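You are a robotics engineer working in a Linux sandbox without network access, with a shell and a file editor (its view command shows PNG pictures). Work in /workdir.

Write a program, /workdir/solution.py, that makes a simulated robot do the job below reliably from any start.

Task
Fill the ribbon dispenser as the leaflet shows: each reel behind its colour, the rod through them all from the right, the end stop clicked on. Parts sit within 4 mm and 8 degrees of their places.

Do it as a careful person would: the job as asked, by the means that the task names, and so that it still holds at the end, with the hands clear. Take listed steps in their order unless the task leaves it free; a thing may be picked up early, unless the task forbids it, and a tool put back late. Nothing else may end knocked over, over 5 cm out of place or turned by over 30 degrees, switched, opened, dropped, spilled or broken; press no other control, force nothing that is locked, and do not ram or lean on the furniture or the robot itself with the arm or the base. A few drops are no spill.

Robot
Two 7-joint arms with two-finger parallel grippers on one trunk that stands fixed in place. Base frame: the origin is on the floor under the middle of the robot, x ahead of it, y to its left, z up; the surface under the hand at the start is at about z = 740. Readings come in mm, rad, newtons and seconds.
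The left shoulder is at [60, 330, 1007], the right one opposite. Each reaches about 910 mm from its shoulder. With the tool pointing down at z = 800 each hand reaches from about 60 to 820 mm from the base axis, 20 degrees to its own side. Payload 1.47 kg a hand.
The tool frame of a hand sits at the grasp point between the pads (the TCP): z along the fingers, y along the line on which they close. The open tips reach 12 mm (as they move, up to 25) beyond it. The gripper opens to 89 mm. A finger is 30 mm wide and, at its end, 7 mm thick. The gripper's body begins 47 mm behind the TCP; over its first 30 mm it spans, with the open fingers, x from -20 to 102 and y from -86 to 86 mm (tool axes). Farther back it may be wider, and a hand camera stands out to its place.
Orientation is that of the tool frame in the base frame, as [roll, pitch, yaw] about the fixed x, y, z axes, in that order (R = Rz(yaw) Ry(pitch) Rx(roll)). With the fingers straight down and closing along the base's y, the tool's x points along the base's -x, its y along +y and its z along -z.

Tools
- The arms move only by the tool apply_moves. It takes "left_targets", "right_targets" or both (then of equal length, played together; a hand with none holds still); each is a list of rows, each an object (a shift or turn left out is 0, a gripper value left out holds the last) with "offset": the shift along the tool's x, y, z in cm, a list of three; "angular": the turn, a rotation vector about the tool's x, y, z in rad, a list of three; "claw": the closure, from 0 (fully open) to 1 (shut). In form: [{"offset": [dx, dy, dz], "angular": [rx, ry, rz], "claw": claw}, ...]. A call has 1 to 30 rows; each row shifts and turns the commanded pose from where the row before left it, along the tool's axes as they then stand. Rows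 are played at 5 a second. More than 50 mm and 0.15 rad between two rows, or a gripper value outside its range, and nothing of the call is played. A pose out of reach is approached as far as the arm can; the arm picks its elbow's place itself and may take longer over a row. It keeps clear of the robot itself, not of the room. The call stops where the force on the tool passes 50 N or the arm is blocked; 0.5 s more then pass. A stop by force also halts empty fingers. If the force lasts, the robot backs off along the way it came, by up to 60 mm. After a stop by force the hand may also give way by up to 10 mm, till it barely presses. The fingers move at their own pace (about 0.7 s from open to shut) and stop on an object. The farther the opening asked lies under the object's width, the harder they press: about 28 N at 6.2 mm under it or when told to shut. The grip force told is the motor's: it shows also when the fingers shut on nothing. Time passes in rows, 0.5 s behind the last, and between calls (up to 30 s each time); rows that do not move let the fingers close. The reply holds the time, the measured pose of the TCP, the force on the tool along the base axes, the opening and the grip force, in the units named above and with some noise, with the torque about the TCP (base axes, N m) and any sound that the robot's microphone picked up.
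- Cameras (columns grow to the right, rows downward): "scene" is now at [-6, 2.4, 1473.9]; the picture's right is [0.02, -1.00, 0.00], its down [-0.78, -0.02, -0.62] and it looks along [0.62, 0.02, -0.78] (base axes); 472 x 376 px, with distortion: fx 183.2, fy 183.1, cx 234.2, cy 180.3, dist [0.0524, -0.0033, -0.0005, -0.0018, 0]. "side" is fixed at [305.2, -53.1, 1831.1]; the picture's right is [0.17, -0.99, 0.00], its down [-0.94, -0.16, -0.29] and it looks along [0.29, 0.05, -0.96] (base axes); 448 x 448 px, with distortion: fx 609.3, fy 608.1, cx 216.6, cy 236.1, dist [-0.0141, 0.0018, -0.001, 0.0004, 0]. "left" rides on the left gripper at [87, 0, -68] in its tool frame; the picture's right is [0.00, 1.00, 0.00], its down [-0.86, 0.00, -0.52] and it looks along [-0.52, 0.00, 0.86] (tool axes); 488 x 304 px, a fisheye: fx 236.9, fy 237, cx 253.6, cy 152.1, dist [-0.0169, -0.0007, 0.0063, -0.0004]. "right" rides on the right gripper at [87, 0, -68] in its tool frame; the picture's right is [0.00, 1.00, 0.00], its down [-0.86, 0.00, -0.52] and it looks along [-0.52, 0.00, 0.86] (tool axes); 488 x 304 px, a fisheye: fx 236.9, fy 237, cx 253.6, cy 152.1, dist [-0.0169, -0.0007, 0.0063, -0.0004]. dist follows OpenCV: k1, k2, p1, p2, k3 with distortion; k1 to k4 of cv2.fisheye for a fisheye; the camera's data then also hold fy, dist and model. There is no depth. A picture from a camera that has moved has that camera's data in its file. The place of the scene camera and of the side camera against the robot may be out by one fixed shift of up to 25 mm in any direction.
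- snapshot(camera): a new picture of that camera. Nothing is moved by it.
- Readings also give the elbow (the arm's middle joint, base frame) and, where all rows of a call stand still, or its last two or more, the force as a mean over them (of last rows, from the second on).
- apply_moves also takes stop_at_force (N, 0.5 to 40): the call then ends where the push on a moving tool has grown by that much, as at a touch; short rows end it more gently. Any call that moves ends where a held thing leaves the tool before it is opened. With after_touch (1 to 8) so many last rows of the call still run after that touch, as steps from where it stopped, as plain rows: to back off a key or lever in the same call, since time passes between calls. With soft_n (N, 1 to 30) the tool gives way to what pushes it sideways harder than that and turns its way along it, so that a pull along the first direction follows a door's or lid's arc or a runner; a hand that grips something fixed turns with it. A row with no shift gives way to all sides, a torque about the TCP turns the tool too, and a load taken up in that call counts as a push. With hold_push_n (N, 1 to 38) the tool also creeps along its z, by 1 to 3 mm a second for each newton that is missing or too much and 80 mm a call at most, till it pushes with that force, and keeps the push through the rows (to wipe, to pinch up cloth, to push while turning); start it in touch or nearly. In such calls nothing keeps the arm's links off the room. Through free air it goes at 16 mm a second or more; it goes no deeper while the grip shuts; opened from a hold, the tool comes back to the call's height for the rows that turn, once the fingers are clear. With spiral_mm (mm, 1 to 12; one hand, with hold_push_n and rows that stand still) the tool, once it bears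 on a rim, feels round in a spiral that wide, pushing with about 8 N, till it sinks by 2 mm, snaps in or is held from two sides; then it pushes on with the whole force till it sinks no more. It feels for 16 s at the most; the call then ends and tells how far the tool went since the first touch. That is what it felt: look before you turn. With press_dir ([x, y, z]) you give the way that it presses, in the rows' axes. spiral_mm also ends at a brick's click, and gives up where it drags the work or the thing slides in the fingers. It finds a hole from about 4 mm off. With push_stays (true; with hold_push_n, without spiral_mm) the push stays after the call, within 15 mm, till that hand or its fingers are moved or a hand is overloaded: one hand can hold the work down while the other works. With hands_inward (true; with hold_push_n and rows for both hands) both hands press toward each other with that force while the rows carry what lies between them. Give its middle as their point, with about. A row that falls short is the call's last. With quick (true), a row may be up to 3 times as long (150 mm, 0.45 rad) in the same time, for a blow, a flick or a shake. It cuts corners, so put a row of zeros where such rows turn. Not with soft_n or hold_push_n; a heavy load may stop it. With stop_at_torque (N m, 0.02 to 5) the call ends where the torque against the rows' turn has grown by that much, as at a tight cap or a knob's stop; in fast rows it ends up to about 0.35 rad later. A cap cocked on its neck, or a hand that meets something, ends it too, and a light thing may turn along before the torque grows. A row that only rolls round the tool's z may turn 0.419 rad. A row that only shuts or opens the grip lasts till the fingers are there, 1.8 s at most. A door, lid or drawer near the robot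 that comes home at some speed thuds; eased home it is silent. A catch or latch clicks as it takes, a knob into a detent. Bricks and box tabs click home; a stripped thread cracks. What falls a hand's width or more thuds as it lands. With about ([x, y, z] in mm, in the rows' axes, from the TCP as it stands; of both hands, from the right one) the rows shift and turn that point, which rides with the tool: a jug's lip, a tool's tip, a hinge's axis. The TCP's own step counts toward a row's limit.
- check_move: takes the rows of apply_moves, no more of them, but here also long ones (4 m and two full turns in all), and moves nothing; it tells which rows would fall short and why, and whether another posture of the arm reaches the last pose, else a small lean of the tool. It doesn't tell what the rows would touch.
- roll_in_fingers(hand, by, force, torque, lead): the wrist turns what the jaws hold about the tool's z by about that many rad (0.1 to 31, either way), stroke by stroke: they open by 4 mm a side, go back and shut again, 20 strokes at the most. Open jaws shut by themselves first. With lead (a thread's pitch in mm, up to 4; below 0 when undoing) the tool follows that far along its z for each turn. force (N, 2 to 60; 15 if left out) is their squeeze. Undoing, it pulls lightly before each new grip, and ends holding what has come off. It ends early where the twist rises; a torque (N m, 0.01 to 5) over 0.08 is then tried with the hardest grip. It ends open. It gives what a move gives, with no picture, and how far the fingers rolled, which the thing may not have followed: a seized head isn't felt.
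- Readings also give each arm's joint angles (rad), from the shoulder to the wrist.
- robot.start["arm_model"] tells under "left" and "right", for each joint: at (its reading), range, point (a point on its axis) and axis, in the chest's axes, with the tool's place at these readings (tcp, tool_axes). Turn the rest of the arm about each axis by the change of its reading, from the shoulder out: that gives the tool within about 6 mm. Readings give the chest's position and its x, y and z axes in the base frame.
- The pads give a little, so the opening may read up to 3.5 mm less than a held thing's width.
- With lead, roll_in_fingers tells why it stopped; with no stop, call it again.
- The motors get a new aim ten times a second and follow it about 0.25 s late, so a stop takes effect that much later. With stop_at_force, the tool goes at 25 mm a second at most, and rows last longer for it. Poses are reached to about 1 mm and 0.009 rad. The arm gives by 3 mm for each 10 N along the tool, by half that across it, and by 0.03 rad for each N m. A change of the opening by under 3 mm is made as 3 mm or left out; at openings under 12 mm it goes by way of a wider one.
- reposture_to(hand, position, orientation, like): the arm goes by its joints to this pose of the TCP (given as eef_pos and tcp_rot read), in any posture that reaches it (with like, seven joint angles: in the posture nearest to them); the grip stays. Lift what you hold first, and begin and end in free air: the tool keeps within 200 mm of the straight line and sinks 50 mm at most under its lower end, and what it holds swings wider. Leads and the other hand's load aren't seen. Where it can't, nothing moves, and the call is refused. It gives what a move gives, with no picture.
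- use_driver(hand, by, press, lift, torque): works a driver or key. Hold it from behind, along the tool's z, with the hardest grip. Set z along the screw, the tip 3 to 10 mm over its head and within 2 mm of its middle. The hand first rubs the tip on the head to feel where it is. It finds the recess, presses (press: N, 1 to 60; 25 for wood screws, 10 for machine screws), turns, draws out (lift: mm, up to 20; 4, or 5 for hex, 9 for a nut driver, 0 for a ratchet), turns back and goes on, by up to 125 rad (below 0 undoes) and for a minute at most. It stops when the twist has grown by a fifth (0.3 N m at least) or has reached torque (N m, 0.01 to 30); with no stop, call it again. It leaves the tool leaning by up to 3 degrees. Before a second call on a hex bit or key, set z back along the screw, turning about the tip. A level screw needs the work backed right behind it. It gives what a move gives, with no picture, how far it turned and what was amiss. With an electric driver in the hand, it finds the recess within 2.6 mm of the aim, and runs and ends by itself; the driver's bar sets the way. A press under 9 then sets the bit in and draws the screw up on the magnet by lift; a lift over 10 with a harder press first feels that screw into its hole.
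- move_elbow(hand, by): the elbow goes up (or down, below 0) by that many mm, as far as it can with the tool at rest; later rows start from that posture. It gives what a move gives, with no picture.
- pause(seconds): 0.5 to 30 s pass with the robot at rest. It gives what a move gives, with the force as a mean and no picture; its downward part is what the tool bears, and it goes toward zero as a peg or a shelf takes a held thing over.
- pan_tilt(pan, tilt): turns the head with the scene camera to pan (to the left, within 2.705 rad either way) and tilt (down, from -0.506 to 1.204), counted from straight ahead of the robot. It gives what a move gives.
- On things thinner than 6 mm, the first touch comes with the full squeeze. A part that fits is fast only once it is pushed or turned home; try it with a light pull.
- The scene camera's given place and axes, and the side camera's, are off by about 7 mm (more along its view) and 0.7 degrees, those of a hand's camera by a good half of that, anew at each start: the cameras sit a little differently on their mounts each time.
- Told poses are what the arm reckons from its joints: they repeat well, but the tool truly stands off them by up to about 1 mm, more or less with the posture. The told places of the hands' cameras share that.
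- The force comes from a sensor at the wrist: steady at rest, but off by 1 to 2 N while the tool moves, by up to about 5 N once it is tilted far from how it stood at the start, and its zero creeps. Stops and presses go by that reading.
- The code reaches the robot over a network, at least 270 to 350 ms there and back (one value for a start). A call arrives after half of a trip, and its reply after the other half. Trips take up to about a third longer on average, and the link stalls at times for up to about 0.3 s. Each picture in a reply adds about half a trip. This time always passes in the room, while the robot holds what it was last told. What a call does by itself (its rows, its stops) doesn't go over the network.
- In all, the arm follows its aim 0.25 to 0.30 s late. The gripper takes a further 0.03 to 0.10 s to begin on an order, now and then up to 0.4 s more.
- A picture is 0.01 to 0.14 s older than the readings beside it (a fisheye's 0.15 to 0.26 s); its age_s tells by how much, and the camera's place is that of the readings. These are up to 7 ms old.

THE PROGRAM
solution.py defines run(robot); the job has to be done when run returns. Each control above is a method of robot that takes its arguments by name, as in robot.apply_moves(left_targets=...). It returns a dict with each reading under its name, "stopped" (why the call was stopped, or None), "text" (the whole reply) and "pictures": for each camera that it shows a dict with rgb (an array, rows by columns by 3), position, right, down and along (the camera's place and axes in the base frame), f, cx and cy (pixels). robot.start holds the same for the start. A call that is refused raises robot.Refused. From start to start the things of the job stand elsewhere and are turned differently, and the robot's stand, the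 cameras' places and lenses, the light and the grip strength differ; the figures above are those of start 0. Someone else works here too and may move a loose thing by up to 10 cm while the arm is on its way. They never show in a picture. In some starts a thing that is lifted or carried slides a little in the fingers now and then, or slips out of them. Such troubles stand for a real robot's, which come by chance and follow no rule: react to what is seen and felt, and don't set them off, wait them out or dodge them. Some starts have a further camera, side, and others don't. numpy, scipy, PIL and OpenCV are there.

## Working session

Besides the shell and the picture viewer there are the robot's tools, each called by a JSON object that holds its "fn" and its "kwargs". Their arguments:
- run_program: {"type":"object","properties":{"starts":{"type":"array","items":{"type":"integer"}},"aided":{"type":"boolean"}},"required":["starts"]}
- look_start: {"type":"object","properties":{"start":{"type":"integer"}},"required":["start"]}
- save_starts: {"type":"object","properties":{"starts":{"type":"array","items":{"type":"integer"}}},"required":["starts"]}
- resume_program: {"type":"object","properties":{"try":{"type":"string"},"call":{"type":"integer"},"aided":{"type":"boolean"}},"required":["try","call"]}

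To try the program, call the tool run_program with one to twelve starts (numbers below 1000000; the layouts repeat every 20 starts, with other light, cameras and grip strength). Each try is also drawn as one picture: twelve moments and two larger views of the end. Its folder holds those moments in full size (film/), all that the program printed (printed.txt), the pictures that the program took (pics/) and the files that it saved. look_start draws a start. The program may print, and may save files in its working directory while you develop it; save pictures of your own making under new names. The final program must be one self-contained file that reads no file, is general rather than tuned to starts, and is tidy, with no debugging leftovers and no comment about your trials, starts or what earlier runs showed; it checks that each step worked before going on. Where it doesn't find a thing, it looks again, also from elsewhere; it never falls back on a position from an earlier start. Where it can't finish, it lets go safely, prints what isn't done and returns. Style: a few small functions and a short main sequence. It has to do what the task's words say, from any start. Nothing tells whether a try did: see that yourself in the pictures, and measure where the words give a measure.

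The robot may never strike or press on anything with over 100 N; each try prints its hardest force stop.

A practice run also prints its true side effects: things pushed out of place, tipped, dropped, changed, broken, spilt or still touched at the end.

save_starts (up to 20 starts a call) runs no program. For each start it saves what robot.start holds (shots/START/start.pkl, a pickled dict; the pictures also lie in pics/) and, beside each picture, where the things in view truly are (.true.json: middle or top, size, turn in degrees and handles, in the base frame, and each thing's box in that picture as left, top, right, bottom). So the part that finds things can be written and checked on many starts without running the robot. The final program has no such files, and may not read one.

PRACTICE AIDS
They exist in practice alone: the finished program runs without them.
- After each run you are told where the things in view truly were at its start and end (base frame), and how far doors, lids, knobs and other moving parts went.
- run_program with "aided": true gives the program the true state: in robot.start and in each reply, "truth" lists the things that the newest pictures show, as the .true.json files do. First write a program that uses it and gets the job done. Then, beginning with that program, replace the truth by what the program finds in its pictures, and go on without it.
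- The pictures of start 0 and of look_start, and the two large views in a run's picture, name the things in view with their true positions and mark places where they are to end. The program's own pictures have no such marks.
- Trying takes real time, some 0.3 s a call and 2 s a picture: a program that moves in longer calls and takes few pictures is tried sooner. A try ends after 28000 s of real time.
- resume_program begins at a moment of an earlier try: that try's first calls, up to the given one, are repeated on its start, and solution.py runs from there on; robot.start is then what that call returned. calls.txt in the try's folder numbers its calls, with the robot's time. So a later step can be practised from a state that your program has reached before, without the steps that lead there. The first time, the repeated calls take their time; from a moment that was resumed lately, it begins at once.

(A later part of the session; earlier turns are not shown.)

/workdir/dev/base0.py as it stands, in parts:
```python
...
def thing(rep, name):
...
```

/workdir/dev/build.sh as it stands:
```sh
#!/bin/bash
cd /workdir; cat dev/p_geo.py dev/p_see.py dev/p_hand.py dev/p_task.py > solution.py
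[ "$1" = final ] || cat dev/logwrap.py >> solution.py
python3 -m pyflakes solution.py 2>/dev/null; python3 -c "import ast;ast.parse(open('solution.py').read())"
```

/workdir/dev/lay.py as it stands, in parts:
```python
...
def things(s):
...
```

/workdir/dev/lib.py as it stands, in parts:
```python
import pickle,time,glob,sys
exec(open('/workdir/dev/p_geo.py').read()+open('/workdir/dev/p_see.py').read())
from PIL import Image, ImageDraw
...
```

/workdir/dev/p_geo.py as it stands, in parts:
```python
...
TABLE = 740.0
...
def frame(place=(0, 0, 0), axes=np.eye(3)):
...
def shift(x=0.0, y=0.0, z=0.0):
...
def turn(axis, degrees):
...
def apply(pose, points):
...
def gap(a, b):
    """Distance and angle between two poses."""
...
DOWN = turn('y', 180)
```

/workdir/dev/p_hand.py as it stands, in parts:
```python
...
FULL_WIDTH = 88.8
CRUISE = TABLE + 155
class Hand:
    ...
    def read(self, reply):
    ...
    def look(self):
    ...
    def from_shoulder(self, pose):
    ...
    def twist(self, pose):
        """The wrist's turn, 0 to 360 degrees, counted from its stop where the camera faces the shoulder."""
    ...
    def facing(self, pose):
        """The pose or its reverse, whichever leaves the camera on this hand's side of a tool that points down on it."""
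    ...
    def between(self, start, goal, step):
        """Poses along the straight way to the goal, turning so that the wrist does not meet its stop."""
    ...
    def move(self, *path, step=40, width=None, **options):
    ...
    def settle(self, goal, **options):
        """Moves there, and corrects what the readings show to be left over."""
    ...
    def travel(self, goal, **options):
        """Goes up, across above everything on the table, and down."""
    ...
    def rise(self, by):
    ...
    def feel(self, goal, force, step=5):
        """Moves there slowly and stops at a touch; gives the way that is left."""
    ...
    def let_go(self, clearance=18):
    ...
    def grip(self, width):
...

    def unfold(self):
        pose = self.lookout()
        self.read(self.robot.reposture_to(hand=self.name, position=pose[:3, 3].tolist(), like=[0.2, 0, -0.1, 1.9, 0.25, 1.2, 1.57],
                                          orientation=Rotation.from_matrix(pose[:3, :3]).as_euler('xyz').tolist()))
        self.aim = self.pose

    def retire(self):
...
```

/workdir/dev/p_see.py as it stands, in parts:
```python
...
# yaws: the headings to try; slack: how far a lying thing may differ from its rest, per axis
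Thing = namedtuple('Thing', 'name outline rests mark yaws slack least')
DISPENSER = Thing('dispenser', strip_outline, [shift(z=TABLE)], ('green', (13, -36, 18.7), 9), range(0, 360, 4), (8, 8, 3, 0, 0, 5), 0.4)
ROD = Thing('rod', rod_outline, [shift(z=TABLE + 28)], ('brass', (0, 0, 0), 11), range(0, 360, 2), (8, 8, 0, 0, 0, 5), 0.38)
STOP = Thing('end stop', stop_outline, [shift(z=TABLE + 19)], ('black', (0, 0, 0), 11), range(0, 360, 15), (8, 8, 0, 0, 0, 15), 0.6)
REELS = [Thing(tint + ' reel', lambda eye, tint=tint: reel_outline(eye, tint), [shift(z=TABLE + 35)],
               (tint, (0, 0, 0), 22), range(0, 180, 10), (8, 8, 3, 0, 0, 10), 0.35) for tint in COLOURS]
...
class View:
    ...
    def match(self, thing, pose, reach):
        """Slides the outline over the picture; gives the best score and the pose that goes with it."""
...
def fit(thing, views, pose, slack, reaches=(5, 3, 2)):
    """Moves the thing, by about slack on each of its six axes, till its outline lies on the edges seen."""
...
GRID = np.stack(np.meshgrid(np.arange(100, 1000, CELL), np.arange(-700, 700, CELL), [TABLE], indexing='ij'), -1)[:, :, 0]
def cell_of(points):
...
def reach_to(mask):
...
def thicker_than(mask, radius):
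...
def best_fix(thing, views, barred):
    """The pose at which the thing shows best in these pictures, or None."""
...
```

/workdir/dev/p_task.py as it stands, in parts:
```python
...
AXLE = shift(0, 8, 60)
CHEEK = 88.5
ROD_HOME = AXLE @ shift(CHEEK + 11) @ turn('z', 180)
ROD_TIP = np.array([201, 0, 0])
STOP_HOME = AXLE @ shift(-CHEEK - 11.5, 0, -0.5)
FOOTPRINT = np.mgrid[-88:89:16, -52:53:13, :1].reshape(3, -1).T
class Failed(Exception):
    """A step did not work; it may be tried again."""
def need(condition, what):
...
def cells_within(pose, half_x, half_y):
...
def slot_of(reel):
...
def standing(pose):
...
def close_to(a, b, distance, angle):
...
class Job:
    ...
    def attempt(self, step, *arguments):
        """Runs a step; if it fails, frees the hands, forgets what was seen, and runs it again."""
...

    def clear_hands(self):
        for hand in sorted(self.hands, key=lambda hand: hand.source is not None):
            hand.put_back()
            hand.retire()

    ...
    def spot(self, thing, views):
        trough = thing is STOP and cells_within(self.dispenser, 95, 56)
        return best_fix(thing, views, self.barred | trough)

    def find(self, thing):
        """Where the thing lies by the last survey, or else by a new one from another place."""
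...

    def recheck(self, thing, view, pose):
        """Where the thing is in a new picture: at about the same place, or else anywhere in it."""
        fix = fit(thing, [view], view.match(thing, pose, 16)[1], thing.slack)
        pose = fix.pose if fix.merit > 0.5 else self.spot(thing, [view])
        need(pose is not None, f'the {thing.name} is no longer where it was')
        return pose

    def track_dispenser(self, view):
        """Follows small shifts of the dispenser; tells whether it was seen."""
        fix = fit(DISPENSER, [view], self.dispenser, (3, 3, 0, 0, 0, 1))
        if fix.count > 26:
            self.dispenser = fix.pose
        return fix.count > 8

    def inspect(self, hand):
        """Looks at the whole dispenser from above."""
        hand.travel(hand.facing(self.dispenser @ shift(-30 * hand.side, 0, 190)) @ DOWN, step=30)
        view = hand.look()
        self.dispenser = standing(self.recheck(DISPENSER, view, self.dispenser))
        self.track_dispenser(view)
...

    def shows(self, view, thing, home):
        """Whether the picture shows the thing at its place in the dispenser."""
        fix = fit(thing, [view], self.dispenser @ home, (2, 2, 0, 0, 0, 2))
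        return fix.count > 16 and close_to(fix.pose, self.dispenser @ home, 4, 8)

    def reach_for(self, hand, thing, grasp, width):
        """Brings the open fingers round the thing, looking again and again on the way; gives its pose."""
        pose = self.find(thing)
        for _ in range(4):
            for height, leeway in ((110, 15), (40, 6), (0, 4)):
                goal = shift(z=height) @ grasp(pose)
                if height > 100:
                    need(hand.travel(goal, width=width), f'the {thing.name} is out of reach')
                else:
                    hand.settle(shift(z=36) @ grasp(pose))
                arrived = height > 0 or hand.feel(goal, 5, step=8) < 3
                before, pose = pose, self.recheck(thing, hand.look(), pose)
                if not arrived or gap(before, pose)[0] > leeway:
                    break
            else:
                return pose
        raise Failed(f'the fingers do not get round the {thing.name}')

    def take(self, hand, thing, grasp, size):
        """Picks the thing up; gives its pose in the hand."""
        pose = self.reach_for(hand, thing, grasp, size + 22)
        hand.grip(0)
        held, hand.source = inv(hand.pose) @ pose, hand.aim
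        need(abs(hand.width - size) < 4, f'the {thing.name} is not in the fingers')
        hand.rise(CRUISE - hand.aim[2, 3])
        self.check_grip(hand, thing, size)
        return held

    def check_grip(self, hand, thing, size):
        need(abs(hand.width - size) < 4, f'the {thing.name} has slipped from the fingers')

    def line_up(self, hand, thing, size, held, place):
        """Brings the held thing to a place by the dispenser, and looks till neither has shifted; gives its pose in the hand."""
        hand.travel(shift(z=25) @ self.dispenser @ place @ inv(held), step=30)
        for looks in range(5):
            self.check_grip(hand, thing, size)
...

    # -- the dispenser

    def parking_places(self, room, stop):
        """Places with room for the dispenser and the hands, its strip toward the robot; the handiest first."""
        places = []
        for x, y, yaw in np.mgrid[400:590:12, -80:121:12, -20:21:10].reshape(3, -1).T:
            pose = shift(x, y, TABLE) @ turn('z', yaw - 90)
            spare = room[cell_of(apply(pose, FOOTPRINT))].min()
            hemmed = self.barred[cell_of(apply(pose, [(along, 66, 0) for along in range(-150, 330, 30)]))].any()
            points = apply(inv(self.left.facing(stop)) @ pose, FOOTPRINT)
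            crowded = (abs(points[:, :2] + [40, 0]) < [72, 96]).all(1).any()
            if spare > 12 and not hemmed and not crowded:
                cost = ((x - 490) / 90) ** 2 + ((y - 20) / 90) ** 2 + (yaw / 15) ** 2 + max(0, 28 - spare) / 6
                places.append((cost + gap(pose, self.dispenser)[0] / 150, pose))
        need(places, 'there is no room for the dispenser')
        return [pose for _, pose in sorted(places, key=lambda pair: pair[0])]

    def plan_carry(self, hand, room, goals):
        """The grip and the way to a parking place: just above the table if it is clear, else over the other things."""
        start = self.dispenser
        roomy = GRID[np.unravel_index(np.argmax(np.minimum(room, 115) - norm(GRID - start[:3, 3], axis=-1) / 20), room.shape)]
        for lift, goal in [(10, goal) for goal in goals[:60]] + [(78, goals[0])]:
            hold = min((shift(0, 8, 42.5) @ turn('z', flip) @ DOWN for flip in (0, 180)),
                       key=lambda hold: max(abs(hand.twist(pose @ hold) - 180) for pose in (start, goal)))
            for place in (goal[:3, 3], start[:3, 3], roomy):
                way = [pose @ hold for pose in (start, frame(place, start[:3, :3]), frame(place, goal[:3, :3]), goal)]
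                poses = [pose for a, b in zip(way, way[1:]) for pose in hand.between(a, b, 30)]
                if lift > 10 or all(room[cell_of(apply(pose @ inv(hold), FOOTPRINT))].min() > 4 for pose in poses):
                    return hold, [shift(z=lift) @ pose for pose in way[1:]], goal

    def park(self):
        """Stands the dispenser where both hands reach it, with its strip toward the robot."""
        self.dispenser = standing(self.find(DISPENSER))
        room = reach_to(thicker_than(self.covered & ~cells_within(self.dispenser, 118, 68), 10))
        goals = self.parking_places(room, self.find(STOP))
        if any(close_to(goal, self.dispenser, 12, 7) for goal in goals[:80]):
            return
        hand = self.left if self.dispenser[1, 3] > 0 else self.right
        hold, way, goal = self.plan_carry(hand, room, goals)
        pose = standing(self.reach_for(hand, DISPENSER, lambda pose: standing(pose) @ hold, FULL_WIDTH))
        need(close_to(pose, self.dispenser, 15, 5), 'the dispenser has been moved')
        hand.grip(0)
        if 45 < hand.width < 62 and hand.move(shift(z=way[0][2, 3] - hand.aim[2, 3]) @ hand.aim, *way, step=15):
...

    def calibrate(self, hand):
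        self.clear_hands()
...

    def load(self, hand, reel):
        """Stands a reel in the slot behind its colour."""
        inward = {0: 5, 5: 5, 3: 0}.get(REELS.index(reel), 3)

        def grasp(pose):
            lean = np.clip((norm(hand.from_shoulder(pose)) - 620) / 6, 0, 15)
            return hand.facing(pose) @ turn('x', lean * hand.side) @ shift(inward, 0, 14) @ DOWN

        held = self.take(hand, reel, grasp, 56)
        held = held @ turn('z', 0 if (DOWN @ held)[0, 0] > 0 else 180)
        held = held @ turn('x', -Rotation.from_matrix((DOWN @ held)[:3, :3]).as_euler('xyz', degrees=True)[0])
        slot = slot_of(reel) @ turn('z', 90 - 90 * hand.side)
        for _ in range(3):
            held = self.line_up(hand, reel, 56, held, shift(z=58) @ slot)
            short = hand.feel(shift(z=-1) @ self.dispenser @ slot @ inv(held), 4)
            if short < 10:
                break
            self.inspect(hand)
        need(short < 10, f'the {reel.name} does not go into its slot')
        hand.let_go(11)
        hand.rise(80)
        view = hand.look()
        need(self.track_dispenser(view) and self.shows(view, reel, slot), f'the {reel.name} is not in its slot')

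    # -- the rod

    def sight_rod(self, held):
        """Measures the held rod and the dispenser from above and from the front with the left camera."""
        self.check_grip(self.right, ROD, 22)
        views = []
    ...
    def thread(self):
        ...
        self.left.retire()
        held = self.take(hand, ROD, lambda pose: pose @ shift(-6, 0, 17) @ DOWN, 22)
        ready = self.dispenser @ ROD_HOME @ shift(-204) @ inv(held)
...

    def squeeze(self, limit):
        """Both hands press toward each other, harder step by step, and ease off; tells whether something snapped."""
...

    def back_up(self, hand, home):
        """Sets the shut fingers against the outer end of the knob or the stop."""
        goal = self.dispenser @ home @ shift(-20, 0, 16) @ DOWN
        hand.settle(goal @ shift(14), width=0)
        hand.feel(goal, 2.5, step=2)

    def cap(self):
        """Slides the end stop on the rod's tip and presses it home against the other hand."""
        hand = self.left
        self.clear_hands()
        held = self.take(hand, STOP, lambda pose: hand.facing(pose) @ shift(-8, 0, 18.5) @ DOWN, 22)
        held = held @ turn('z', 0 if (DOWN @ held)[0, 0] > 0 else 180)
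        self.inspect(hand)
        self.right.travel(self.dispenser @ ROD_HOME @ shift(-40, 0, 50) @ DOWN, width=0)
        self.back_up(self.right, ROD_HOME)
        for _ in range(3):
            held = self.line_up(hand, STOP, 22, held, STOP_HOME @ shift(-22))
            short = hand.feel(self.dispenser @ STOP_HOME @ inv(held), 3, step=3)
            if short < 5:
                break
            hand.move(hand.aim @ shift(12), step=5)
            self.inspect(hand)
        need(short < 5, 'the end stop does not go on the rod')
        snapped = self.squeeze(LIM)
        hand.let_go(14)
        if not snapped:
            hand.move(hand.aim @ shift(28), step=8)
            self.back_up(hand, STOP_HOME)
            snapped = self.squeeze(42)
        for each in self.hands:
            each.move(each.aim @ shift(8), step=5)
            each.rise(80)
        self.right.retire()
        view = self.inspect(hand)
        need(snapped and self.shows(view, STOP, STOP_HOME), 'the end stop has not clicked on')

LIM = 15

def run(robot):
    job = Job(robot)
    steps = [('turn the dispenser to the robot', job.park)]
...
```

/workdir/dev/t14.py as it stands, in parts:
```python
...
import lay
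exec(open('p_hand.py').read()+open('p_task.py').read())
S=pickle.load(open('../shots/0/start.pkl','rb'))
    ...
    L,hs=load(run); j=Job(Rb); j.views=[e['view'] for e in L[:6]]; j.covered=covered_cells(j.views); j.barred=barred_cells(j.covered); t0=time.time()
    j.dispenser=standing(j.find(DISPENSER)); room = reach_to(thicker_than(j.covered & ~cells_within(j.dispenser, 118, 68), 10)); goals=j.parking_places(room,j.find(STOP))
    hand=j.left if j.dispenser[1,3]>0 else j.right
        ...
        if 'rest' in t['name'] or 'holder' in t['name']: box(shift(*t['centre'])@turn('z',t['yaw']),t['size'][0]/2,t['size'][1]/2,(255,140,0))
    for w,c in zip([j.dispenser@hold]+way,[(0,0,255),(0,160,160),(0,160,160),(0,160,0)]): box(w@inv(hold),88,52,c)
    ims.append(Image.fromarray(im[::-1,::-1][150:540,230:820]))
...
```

```bash
cd /workdir/dev; cp p_task.py old_task_012.py; python - <<'E'
s=open('p_task.py').read()
def rep(a,b,n=1):
    global s
    assert s.count(a)>=1,a
    s=s.replace(a,b)
def cut(a,b,new):
    global s
    i=s.index(a); j=s.index(b,i) if b else len(s)
    s=s[:i]+new+s[j:]
rep("STOP_HOME = AXLE @ shift(-CHEEK - 11.5, 0, -0.5)","STOP_HOME = AXLE @ shift(-CHEEK - 11.5, 0, -1.2)")
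rep("""        trough = thing is STOP and cells_within(self.dispenser, 95, 56)
        return best_fix(thing, views, self.barred | trough)""","""        trough = thing is STOP and cells_within(self.dispenser, 95, 56)
        return best_fix(thing, views, self.barred | trough)""")
cut("    def recheck(","    def inspect(",'''    def recheck(self, thing, view, pose):
        """Where the thing is in a new picture: at about the same place, or else anywhere in it."""
        fix = fit(thing, [view], view.match(thing, pose, 16)[1], thing.slack)
        elsewhere = self.spot(thing, [view]) if fix.merit < 0.6 else None
        need(elsewhere is not None or fix.merit > thing.least, f'the {thing.name} is no longer where it was')
        return fix.pose if elsewhere is None else elsewhere

    def track_dispenser(self, view):
        """Follows small shifts of the dispenser; tells whether it was seen."""
        fix = fit(DISPENSER, [view], self.dispenser, (3, 3, 0, 0, 0, 1))
        if fix.count > 26:
            self.dispenser = fix.pose
        return fix.count > 4

''')
cut("    def shows(","    # -- the dispenser",'''    def shows(self, view, thing, home):
        """Whether the picture shows the thing at its place in the dispenser."""
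        fix = fit(thing, [view], self.dispenser @ home, (2, 2, 0, 0, 0, 2))
        return fix.count > 12 and close_to(fix.pose, self.dispenser @ home, 4, 8)

    def reach_for(self, hand, thing, orient, hold, width):
        """Brings the open fingers round the thing, looking again and again on the way; gives its pose."""
        pose = self.find(thing)
        for _ in range(4):
            for height, leeway in ((110, 15), (40, 6), (0, 4)):
                goal = orient(pose) @ hold
                if height > 100:
                    need(hand.travel(shift(z=height) @ goal, width=width), f'the {thing.name} is out of reach')
                else:
                    hand.settle(shift(z=36) @ goal)
                arrived = height > 0 or hand.feel(goal, 5, step=8) < 3
                before, pose = pose, self.recheck(thing, hand.look(), pose)
                if not arrived or gap(before, pose)[0] > leeway:
                    break
            else:
                return orient(pose)
        raise Failed(f'the fingers do not get round the {thing.name}')

    def take(self, hand, thing, orient, hold):
        """Picks the thing up; gives its pose in the hand."""
        pose = self.reach_for(hand, thing, orient, hold, thing.size + 22)
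        hand.grip(0)
        held, hand.source = inv(hand.pose) @ pose, hand.aim
        self.check_grip(hand, thing)
        hand.rise(CRUISE - hand.aim[2, 3])
        self.check_grip(hand, thing)
        return held

    def check_grip(self, hand, thing):
        need(abs(hand.width - thing.size) < 4, f'the {thing.name} is not in the fingers')

    def line_up(self, hand, thing, held, place):
        """Brings the held thing to a place by the dispenser, and looks till neither has shifted; gives its pose in the hand."""
        hand.travel(shift(z=25) @ self.dispenser @ place @ inv(held), step=30)
        inspected = False
        for _ in range(6):
            self.check_grip(hand, thing)
            view = hand.look()
            guesses = hand.pose @ held, view.match(thing, hand.pose @ held, 30)[1]
            fix = max((fit(thing, [view], guess, (5, 2, 5, 0, 8, 3), (8, 5, 3, 2)) for guess in guesses), key=lambda fix: fix.count)
            need(fix.merit > 0.5, f'the {thing.name} sits askew in the fingers')
            held = inv(hand.pose) @ fix.pose
            if not (self.track_dispenser(view) or inspected):
                self.inspect(hand)
                inspected = True
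                hand.travel(shift(z=25) @ self.dispenser @ place @ inv(held), step=30)
            elif close_to(fix.pose, self.dispenser @ place, 1.3, 3):
                break
            else:
                hand.settle(self.dispenser @ place @ inv(held), step=15)
        return held

''')
cut("    def parking_places(","    def calibrate(",'''    def parking_places(self, room, stop):
        """Places with room for the dispenser and the hands, its strip toward the robot; the handiest first."""
        places = []
        for x, y, yaw in np.mgrid[388:615:12, -104:125:12, -20:21:10].reshape(3, -1).T:
            pose = shift(x, y, TABLE) @ turn('z', yaw - 90)
            spare = room[cell_of(apply(pose, FOOTPRINT))].min()
            if spare > 0:
                hemmed = self.barred[cell_of(apply(pose, [(along, 66, 0) for along in range(-150, 330, 30)]))].any()
                points = apply(inv(self.left.facing(stop)) @ pose, FOOTPRINT)
                crowded = (abs(points[:, :2] + [40, 0]) < [72, 96]).all(1).any()
                handy = ((x - 490) / 90) ** 2 + ((y - 10) / 80) ** 2 + (yaw / 15) ** 2 + gap(pose, self.dispenser)[0] / 150
                places.append((handy + (max(0, 30 - spare) / 9) ** 2 + 20 * hemmed + 10 * crowded, pose))
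        need(places, 'there is no room for the dispenser')
        places.sort(key=lambda pair: pair[0])
        return [pose for cost, pose in places if cost < places[0][0] + 2]

    def plan_carry(self, hand, room, goals):
        """The grip and the way to a parking place: low if the table is clear, else over the other things."""
        start = self.dispenser
        roomy = GRID[np.unravel_index(np.argmax(np.minimum(room, 115) - norm(GRID - start[:3, 3], axis=-1) / 20), room.shape)]
        for lift, goal in [(22, goal) for goal in goals[:40]] + [(78, goals[0])]:
            hold = min((shift(0, 8, 42.5) @ turn('z', flip) @ DOWN for flip in (0, 180)),
                       key=lambda hold: max(abs(hand.twist(pose @ hold) - 180) for pose in (start, goal)))
            for place in (goal[:3, 3], start[:3, 3], roomy):
                way = [pose @ hold for pose in (start, frame(place, start[:3, :3]), frame(place, goal[:3, :3]), goal)]
                poses = [pose for a, b in zip(way, way[1:]) for pose in hand.between(a, b, 12)]
                if lift > 70 or all(room[cell_of(apply(pose @ inv(hold), FOOTPRINT))].min() > 4 for pose in poses):
                    return hold, [shift(z=lift) @ pose for pose in way], goal

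    def park(self):
        """Stands the dispenser where both hands reach it, with its strip toward the robot."""
        self.dispenser = standing(self.find(DISPENSER))
        room = reach_to(thicker_than(self.covered & ~cells_within(self.dispenser, 118, 68), 10))
        goals = self.parking_places(room, self.find(STOP))
        if any(close_to(goal, self.dispenser, 12, 7) for goal in goals):
            return
        hand = self.left if self.dispenser[1, 3] > 0 else self.right
        hold, way, goal = self.plan_carry(hand, room, goals)
        pose = self.reach_for(hand, DISPENSER, standing, hold, FULL_WIDTH)
        need(close_to(pose, self.dispenser, 15, 5), 'the dispenser has been moved')
        hand.grip(0)
        if 45 < hand.width < 62 and hand.move(shift(z=way[0][2, 3] - hand.aim[2, 3]) @ hand.aim, *way[1:], step=15):
            self.dispenser = goal
        if hand.width > 45:
            hand.move(shift(z=TABLE + 42.5 - hand.aim[2, 3]) @ hand.aim, step=8)
        hand.grip(FULL_WIDTH)
        hand.rise(110)
        self.dispenser = standing(self.recheck(DISPENSER, hand.look(), self.dispenser))
        hand.retire()
        need(close_to(self.dispenser, goal, 20, 10), 'the dispenser did not arrive')

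''')
cut("    def load(","    # -- the rod",'''    def load(self, hand, reel):
        """Stands a reel in the slot behind its colour, with the fingers set away from the cheek or the last reel."""
        def orient(pose):
            lean = np.clip((norm(hand.from_shoulder(pose)) - 620) / 6, 0, 15)
            return hand.facing(pose) @ turn('x', lean * hand.side)

        inward = (5, 3, 3, 0, 3, 5)[REELS.index(reel)]
        held = self.take(hand, reel, orient, shift(inward, 0, 14) @ DOWN)
        slot = slot_of(reel) @ turn('z', 90 - 90 * hand.side)
        for _ in range(3):
            held = self.line_up(hand, reel, held, shift(z=58) @ slot)
            if hand.feel(shift(z=-1) @ self.dispenser @ slot @ inv(held), 4) < 14.5:
                hand.let_go(11)
                return
            self.inspect(hand)
        raise Failed(f'the {reel.name} does not go into its slot')

    def fill(self, hand, reels):
        """Loads reels till each of them is seen standing in its slot."""
        self.hands[hand is self.left].retire()
        for _ in range(len(reels) + 2):
            view = self.inspect(hand)
            missing = [reel for reel in reels if not self.shows(view, reel, slot_of(reel))]
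            if not missing:
                return
            self.load(hand, missing[0])
        raise Failed('the reels do not stay in their slots')

''')
rep("self.check_grip(self.right, ROD, 22)","self.check_grip(self.right, ROD)")
rep("held = self.take(hand, ROD, lambda pose: pose @ shift(-6, 0, 17) @ DOWN, 22)","held = self.take(hand, ROD, lambda pose: pose, shift(-6, 0, 17) @ DOWN)")
cut("    def squeeze(",None,'''    def back_up(self, hand, home):
        """Sets the shut fingers against the outer end of the knob or the stop."""
        goal = self.dispenser @ home @ shift(-14, 0, 16) @ DOWN
        hand.travel(shift(z=34) @ goal @ shift(26), width=0)
        hand.feel(goal @ shift(26), 4, step=10)
        need(2 < hand.feel(goal, 2.5, step=2) < 18, 'the fingers do not meet the end of the rod')

    def slide_stop_on(self):
        """Sets the end stop loosely on the rod's tip, while the other hand keeps the rod from backing out."""
        hand = self.left
        held = self.take(hand, STOP, hand.facing, shift(-8, 0, 18.5) @ DOWN)
        self.inspect(hand)
        self.back_up(self.right, ROD_HOME)
        self.right.move(self.right.aim @ shift(2))
        for _ in range(3):
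            self.inspect(hand)
            held = self.line_up(hand, STOP, held, STOP_HOME @ shift(-22))
            if 1.5 < hand.feel(self.dispenser @ STOP_HOME @ shift(7) @ inv(held), 3, step=3) < 12:
                hand.let_go(14)
                hand.move(hand.aim @ shift(28), step=8)
                return
            hand.move(self.dispenser @ STOP_HOME @ shift(-22) @ inv(held), step=5)
        raise Failed('the end stop does not go on the rod')

    def squeeze(self):
        """Both hands press toward each other, harder step by step, and ease off; tells whether something snapped."""
        def press(distance, count):
            rows = [{'offset': [-distance / 10, 0, 0]}] * count + [{'offset': [0, 0, 0]}] * 3
            reply = self.robot.apply_moves(left_targets=rows, right_targets=rows)
            for hand in self.hands:
                hand.read(reply)
            return 'snap' in reply['text']

        free, steps, snapped = self.left.force, 0, False
        while not snapped and steps < 22 and steps - 3 < norm(self.left.force - free) < 42:
            snapped = press(2.2, 1)
            steps += 1
        return press(-2.2, steps) or snapped

    def cap(self):
        """Puts the end stop on the rod's tip and presses it home against the other hand."""
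        self.right.retire()
        if self.shows(self.inspect(self.left), STOP, STOP_HOME):
            self.back_up(self.right, ROD_HOME)
        else:
            self.slide_stop_on()
        self.back_up(self.left, STOP_HOME)
        snapped = self.squeeze()
        for hand in self.hands:
            hand.move(hand.aim @ shift(8), step=5)
            hand.rise(80)
        self.right.retire()
        need(snapped and self.shows(self.inspect(self.left), STOP, STOP_HOME), 'the end stop has not clicked on')


def run(robot):
    job = Job(robot)
    left, right = job.hands
    steps = [('raise the hands', job.unfold),
             ('turn the dispenser to the robot', job.park),
             ('calibrate the left camera', job.calibrate, left),
             ('load the left reels', job.fill, left, REELS[:3]),
             ('calibrate the right camera', job.calibrate, right),
             ('load the right reels', job.fill, right, REELS[:2:-1]),
             ('check the left reels', job.fill, left, REELS[:3]),
             ('thread the rod', job.thread),
             ('click the end stop on', job.cap)]
    while steps and job.attempt(*steps[0][1:]):
        steps.pop(0)
    job.clear_hands()
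    print('Not done: ' + ', '.join(step[0] for step in steps) + '.' if steps else 'The dispenser is filled.')
''')
rep('''    def clear_hands(self):''','''    def unfold(self):
        for hand in self.hands:
            hand.unfold()

    def clear_hands(self):''')
open('p_task.py','w').write(s)
s=open('p_see.py').read()
rep("Thing = namedtuple('Thing', 'name outline rests mark yaws slack least')","Thing = namedtuple('Thing', 'name size outline rests mark yaws slack least')")
rep("Thing('dispenser', ","Thing('dispenser', 56, ");rep("Thing('rod', ","Thing('rod', 22, ");rep("Thing('end stop', ","Thing('end stop', 22, ");rep("Thing(tint + ' reel', ","Thing(tint + ' reel', 56, ")
open('p_see.py','w').write(s)
E
sed -i 's/parking_places(room,j.find(STOP))/parking_places(room,j.find(STOP))/; s/\[j.dispenser@hold\]+way/way/' t14.py; python t14.py 012_start{4,5,6,7,8,9,10,11} 008_start{0,1,2,3} 004_start{24,25} 005_start19 2>&1 | tail -20; grep -n "squeeze" -A12 ../runs/012_start6/trace.txt | tail -32 | cut -c1-140
```

```text
012_start4 (575.7 34.8 740.0 | 0.0 0.0 91.0) (592.0 28.0 740.0 | 0.0 0.0 -90.0) 154 left [121, 121, 299, 299] 22 1.7 False
012_start5 (605.6 74.3 740.0 | 0.0 0.0 -37.5) (496.0 28.0 740.0 | 0.0 0.0 -90.0) 247 left [167, 176, 124, 124] 22 2.6 False
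012_start6 (486.1 -44.4 740.0 | 0.0 0.0 65.7) (484.0 -32.0 740.0 | 0.0 0.0 -90.0) 254 right [211, 210, 55, 55] 22 1.4 False
012_start7 (631.3 -6.6 740.0 | 0.0 0.0 -102.7) (520.0 -20.0 740.0 | 0.0 0.0 -90.0) 312 right [228, 224, 236, 236] 22 1.8 False
012_start8 (524.9 71.6 740.0 | 0.0 0.0 -111.4) (508.0 64.0 740.0 | 0.0 0.0 -90.0) 77 left [98, 99, 120, 120] 22 1.9 True
012_start9 (528.4 53.0 740.0 | 0.0 0.0 -178.4) (508.0 28.0 740.0 | 0.0 0.0 -90.0) 257 left [213, 216, 304, 304] 22 1.6 False
012_start10 (663.2 -18.9 740.0 | 0.0 0.0 -143.6) (520.0 4.0 740.0 | 0.0 0.0 -90.0) 420 right [190, 181, 234, 234] 22 2.1 False
012_start11 (542.0 82.0 740.0 | 0.0 0.0 -0.8) (532.0 124.0 740.0 | 0.0 0.0 -90.0) 9 left [206, 202, 113, 113] 22 2.5 False
008_start0 (624.8 26.7 740.0 | 0.0 0.0 -14.7) (568.0 4.0 740.0 | 0.0 0.0 -90.0) 43 left [193, 197, 122, 122] 22 1.8 False
008_start1 (633.4 -2.1 740.0 | 0.0 0.0 -32.9) (580.0 4.0 740.0 | 0.0 0.0 -90.0) 82 right [297, 294, 238, 238] 22 1.8 False
008_start2 (636.1 -77.3 740.0 | 0.0 0.0 174.7) (520.0 -44.0 740.0 | 0.0 0.0 -90.0) 117 right [152, 144, 239, 239] 22 1.5 False
008_start3 (499.5 58.8 740.0 | 0.0 0.0 -168.9) (544.0 28.0 740.0 | 0.0 0.0 -90.0) 100 left [223, 224, 302, 302] 22 2.1 False
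004_start24 (576.0 35.6 740.0 | 0.0 0.0 91.2) (580.0 28.0 740.0 | 0.0 0.0 -90.0) 175 left [121, 122, 300, 300] 22 1.4 False
004_start25 (602.3 67.3 740.0 | 0.0 0.0 -37.4) (496.0 40.0 740.0 | 0.0 0.0 -90.0) 298 left [168, 175, 123, 123] 22 2.6 False
005_start19 (669.1 3.1 740.0 | 0.0 0.0 -117.5) (520.0 -20.0 740.0 | 0.0 0.0 -90.0) 316 left [91, 100, 127, 127] 22 1.7 False
435:>> squeeze
436-#226 t=401.3 apply l[4] p=[489.9, 74.0, 817.5] F=[1.2, 5.0, -0.4] w=21.7 g=27.6 r[4] p=[489.4, -159.0, 816.2] F=[-1.5, -5.5, 1.5] w=0.0 
437-#227 t=402.9 apply l[4] p=[490.4, 74.5, 817.5] F=[0.0, 7.4, -0.2] w=21.7 g=27.7 r[4] p=[489.3, -158.7, 816.2] F=[-1.2, -8.1, 1.7] w=0.0 
438-#228 t=404.5 apply l[4] p=[490.8, 74.4, 817.3] F=[0.0, 11.3, 0.6] w=21.7 g=27.6 r[4] p=[489.3, -158.6, 816.3] F=[-2.3, -11.8, 3.1] w=0.0
439-#229 t=406.1 apply l[4] p=[490.7, 74.3, 817.0] F=[0.2, 13.8, 0.9] w=21.7 g=28.4 r[4] p=[489.3, -158.6, 816.3] F=[-3.3, -14.9, 4.2] w=0.0
440-#230 t=407.7 apply l[4] p=[491.6, 74.0, 816.9] F=[-0.5, 17.0, 2.2] w=21.7 g=27.6 r[4] p=[489.2, -158.5, 816.3] F=[-2.6, -17.9, 4.5] w=0.
441-#231 t=410.1 apply l[8] p=[490.3, 74.2, 817.5] F=[0.1, 2.7, -0.5] w=21.7 g=28.0 r[8] p=[489.6, -159.3, 816.0] F=[0.0, -2.0, -0.4] w=0.0 
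442-#232 t=411.4 apply l[1] p=[490.4, 73.9, 818.0] F=[0.2, 0.2, 0.1] w=35.7 g=0.0  
443-#233 t=413.4 apply l[6] p=[490.4, 101.8, 818.2] F=[0.1, 0.1, 0.2] w=35.7 g=0.0  
444->> back_up left
445-#234 t=414.8 apply l[3] p=[491.7, 100.8, 815.5] F=[0.2, 0.1, 0.1] w=0.0 g=22.5  
446-#235 t=416.9 apply l[10] p=[491.2, 93.3, 815.1] F=[0.3, 1.0, 0.4] w=0.0 g=22.3 {'stop_at_force': 2.5} stopped in row 7 (left hand): the 
447:>> squeeze
448-#236 t=418.5 apply l[4] p=[491.2, 93.8, 815.5] F=[0.3, 3.8, 0.3] w=0.0 g=21.7 r[4] p=[489.8, -159.1, 815.9] F=[-0.2, -2.8, 0.3] w=0.0 g=
449-#237 t=420.1 apply l[4] p=[492.1, 94.1, 814.8] F=[-0.1, 6.2, 0.8] w=0.0 g=21.6 r[4] p=[489.7, -159.1, 815.9] F=[-0.4, -7.1, 1.3] w=0.0 g
450-#238 t=421.8 apply l[4] p=[492.0, 94.0, 814.9] F=[0.1, 9.9, 0.4] w=0.0 g=22.0 r[4] p=[489.7, -159.0, 815.9] F=[-1.3, -10.0, 2.6] w=0.0 g
451-#239 t=423.4 apply l[4] p=[492.4, 93.9, 814.8] F=[-1.6, 13.7, 3.2] w=0.0 g=22.0 r[4] p=[489.7, -159.0, 815.9] F=[-2.4, -13.3, 3.7] w=0.0
452-#240 t=425.0 apply l[4] p=[492.5, 93.8, 814.8] F=[-2.8, 16.7, 4.4] w=0.0 g=22.4 r[4] p=[489.7, -159.0, 816.0] F=[-1.6, -16.4, 3.9] w=0.0
453-#241 t=426.6 apply l[4] p=[492.5, 93.7, 814.8] F=[-3.0, 19.4, 5.1] w=0.0 g=21.6 r[4] p=[489.7, -158.9, 816.0] F=[-3.2, -21.0, 5.7] w=0.0
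454-#242 t=428.2 apply l[4] p=[492.5, 93.7, 814.9] F=[-3.1, 22.1, 5.9] w=0.0 g=22.5 r[4] p=[489.7, -158.9, 816.0] F=[-4.4, -24.3, 6.8] w=0.0
455-#243 t=429.8 apply l[4] p=[492.5, 93.6, 814.9] F=[-3.2, 25.0, 6.5] w=0.0 g=22.2 r[4] p=[489.7, -158.8, 816.1] F=[-5.9, -27.6, 8.2] w=0.0
456-#244 t=431.4 apply l[4] p=[492.7, 92.5, 815.4] F=[-5.2, 27.3, 8.5] w=0.0 g=21.8 r[4] p=[489.6, -158.8, 816.1] F=[-5.0, -30.5, 8.2] w=0.0
457-#245 t=434.6 apply l[12] p=[491.3, 93.4, 815.6] F=[0.3, 0.0, 0.1] w=0.0 g=22.4 r[12] p=[489.8, -159.7, 816.0] F=[0.2, 0.1, -0.5] w=0.0 g
458-#246 t=436.2 apply l[4] p=[491.1, 101.8, 815.7] F=[0.2, 0.1, 0.1] w=0.0 g=22.7  
459-#247 t=438.2 apply l[6] p=[491.0, 102.1, 896.1] F=[0.2, 0.2, 0.0] w=0.0 g=23.0  
```

```bash
cd /workdir/dev; sed -i 's/if 1.5 < hand.feel(self.dispenser @ STOP_HOME @ shift(7) @ inv(held), 3, step=3) < 12:/if 2.5 < hand.feel(self.dispenser @ STOP_HOME @ shift(9) @ inv(held), 3, step=3) < 13.5:/' p_task.py; ./build.sh; python -m pyflakes ../solution.py 2>/dev/null | head; python -c "import ast;ast.parse(open('../solution.py').read())"
```

```text
(no output)
```

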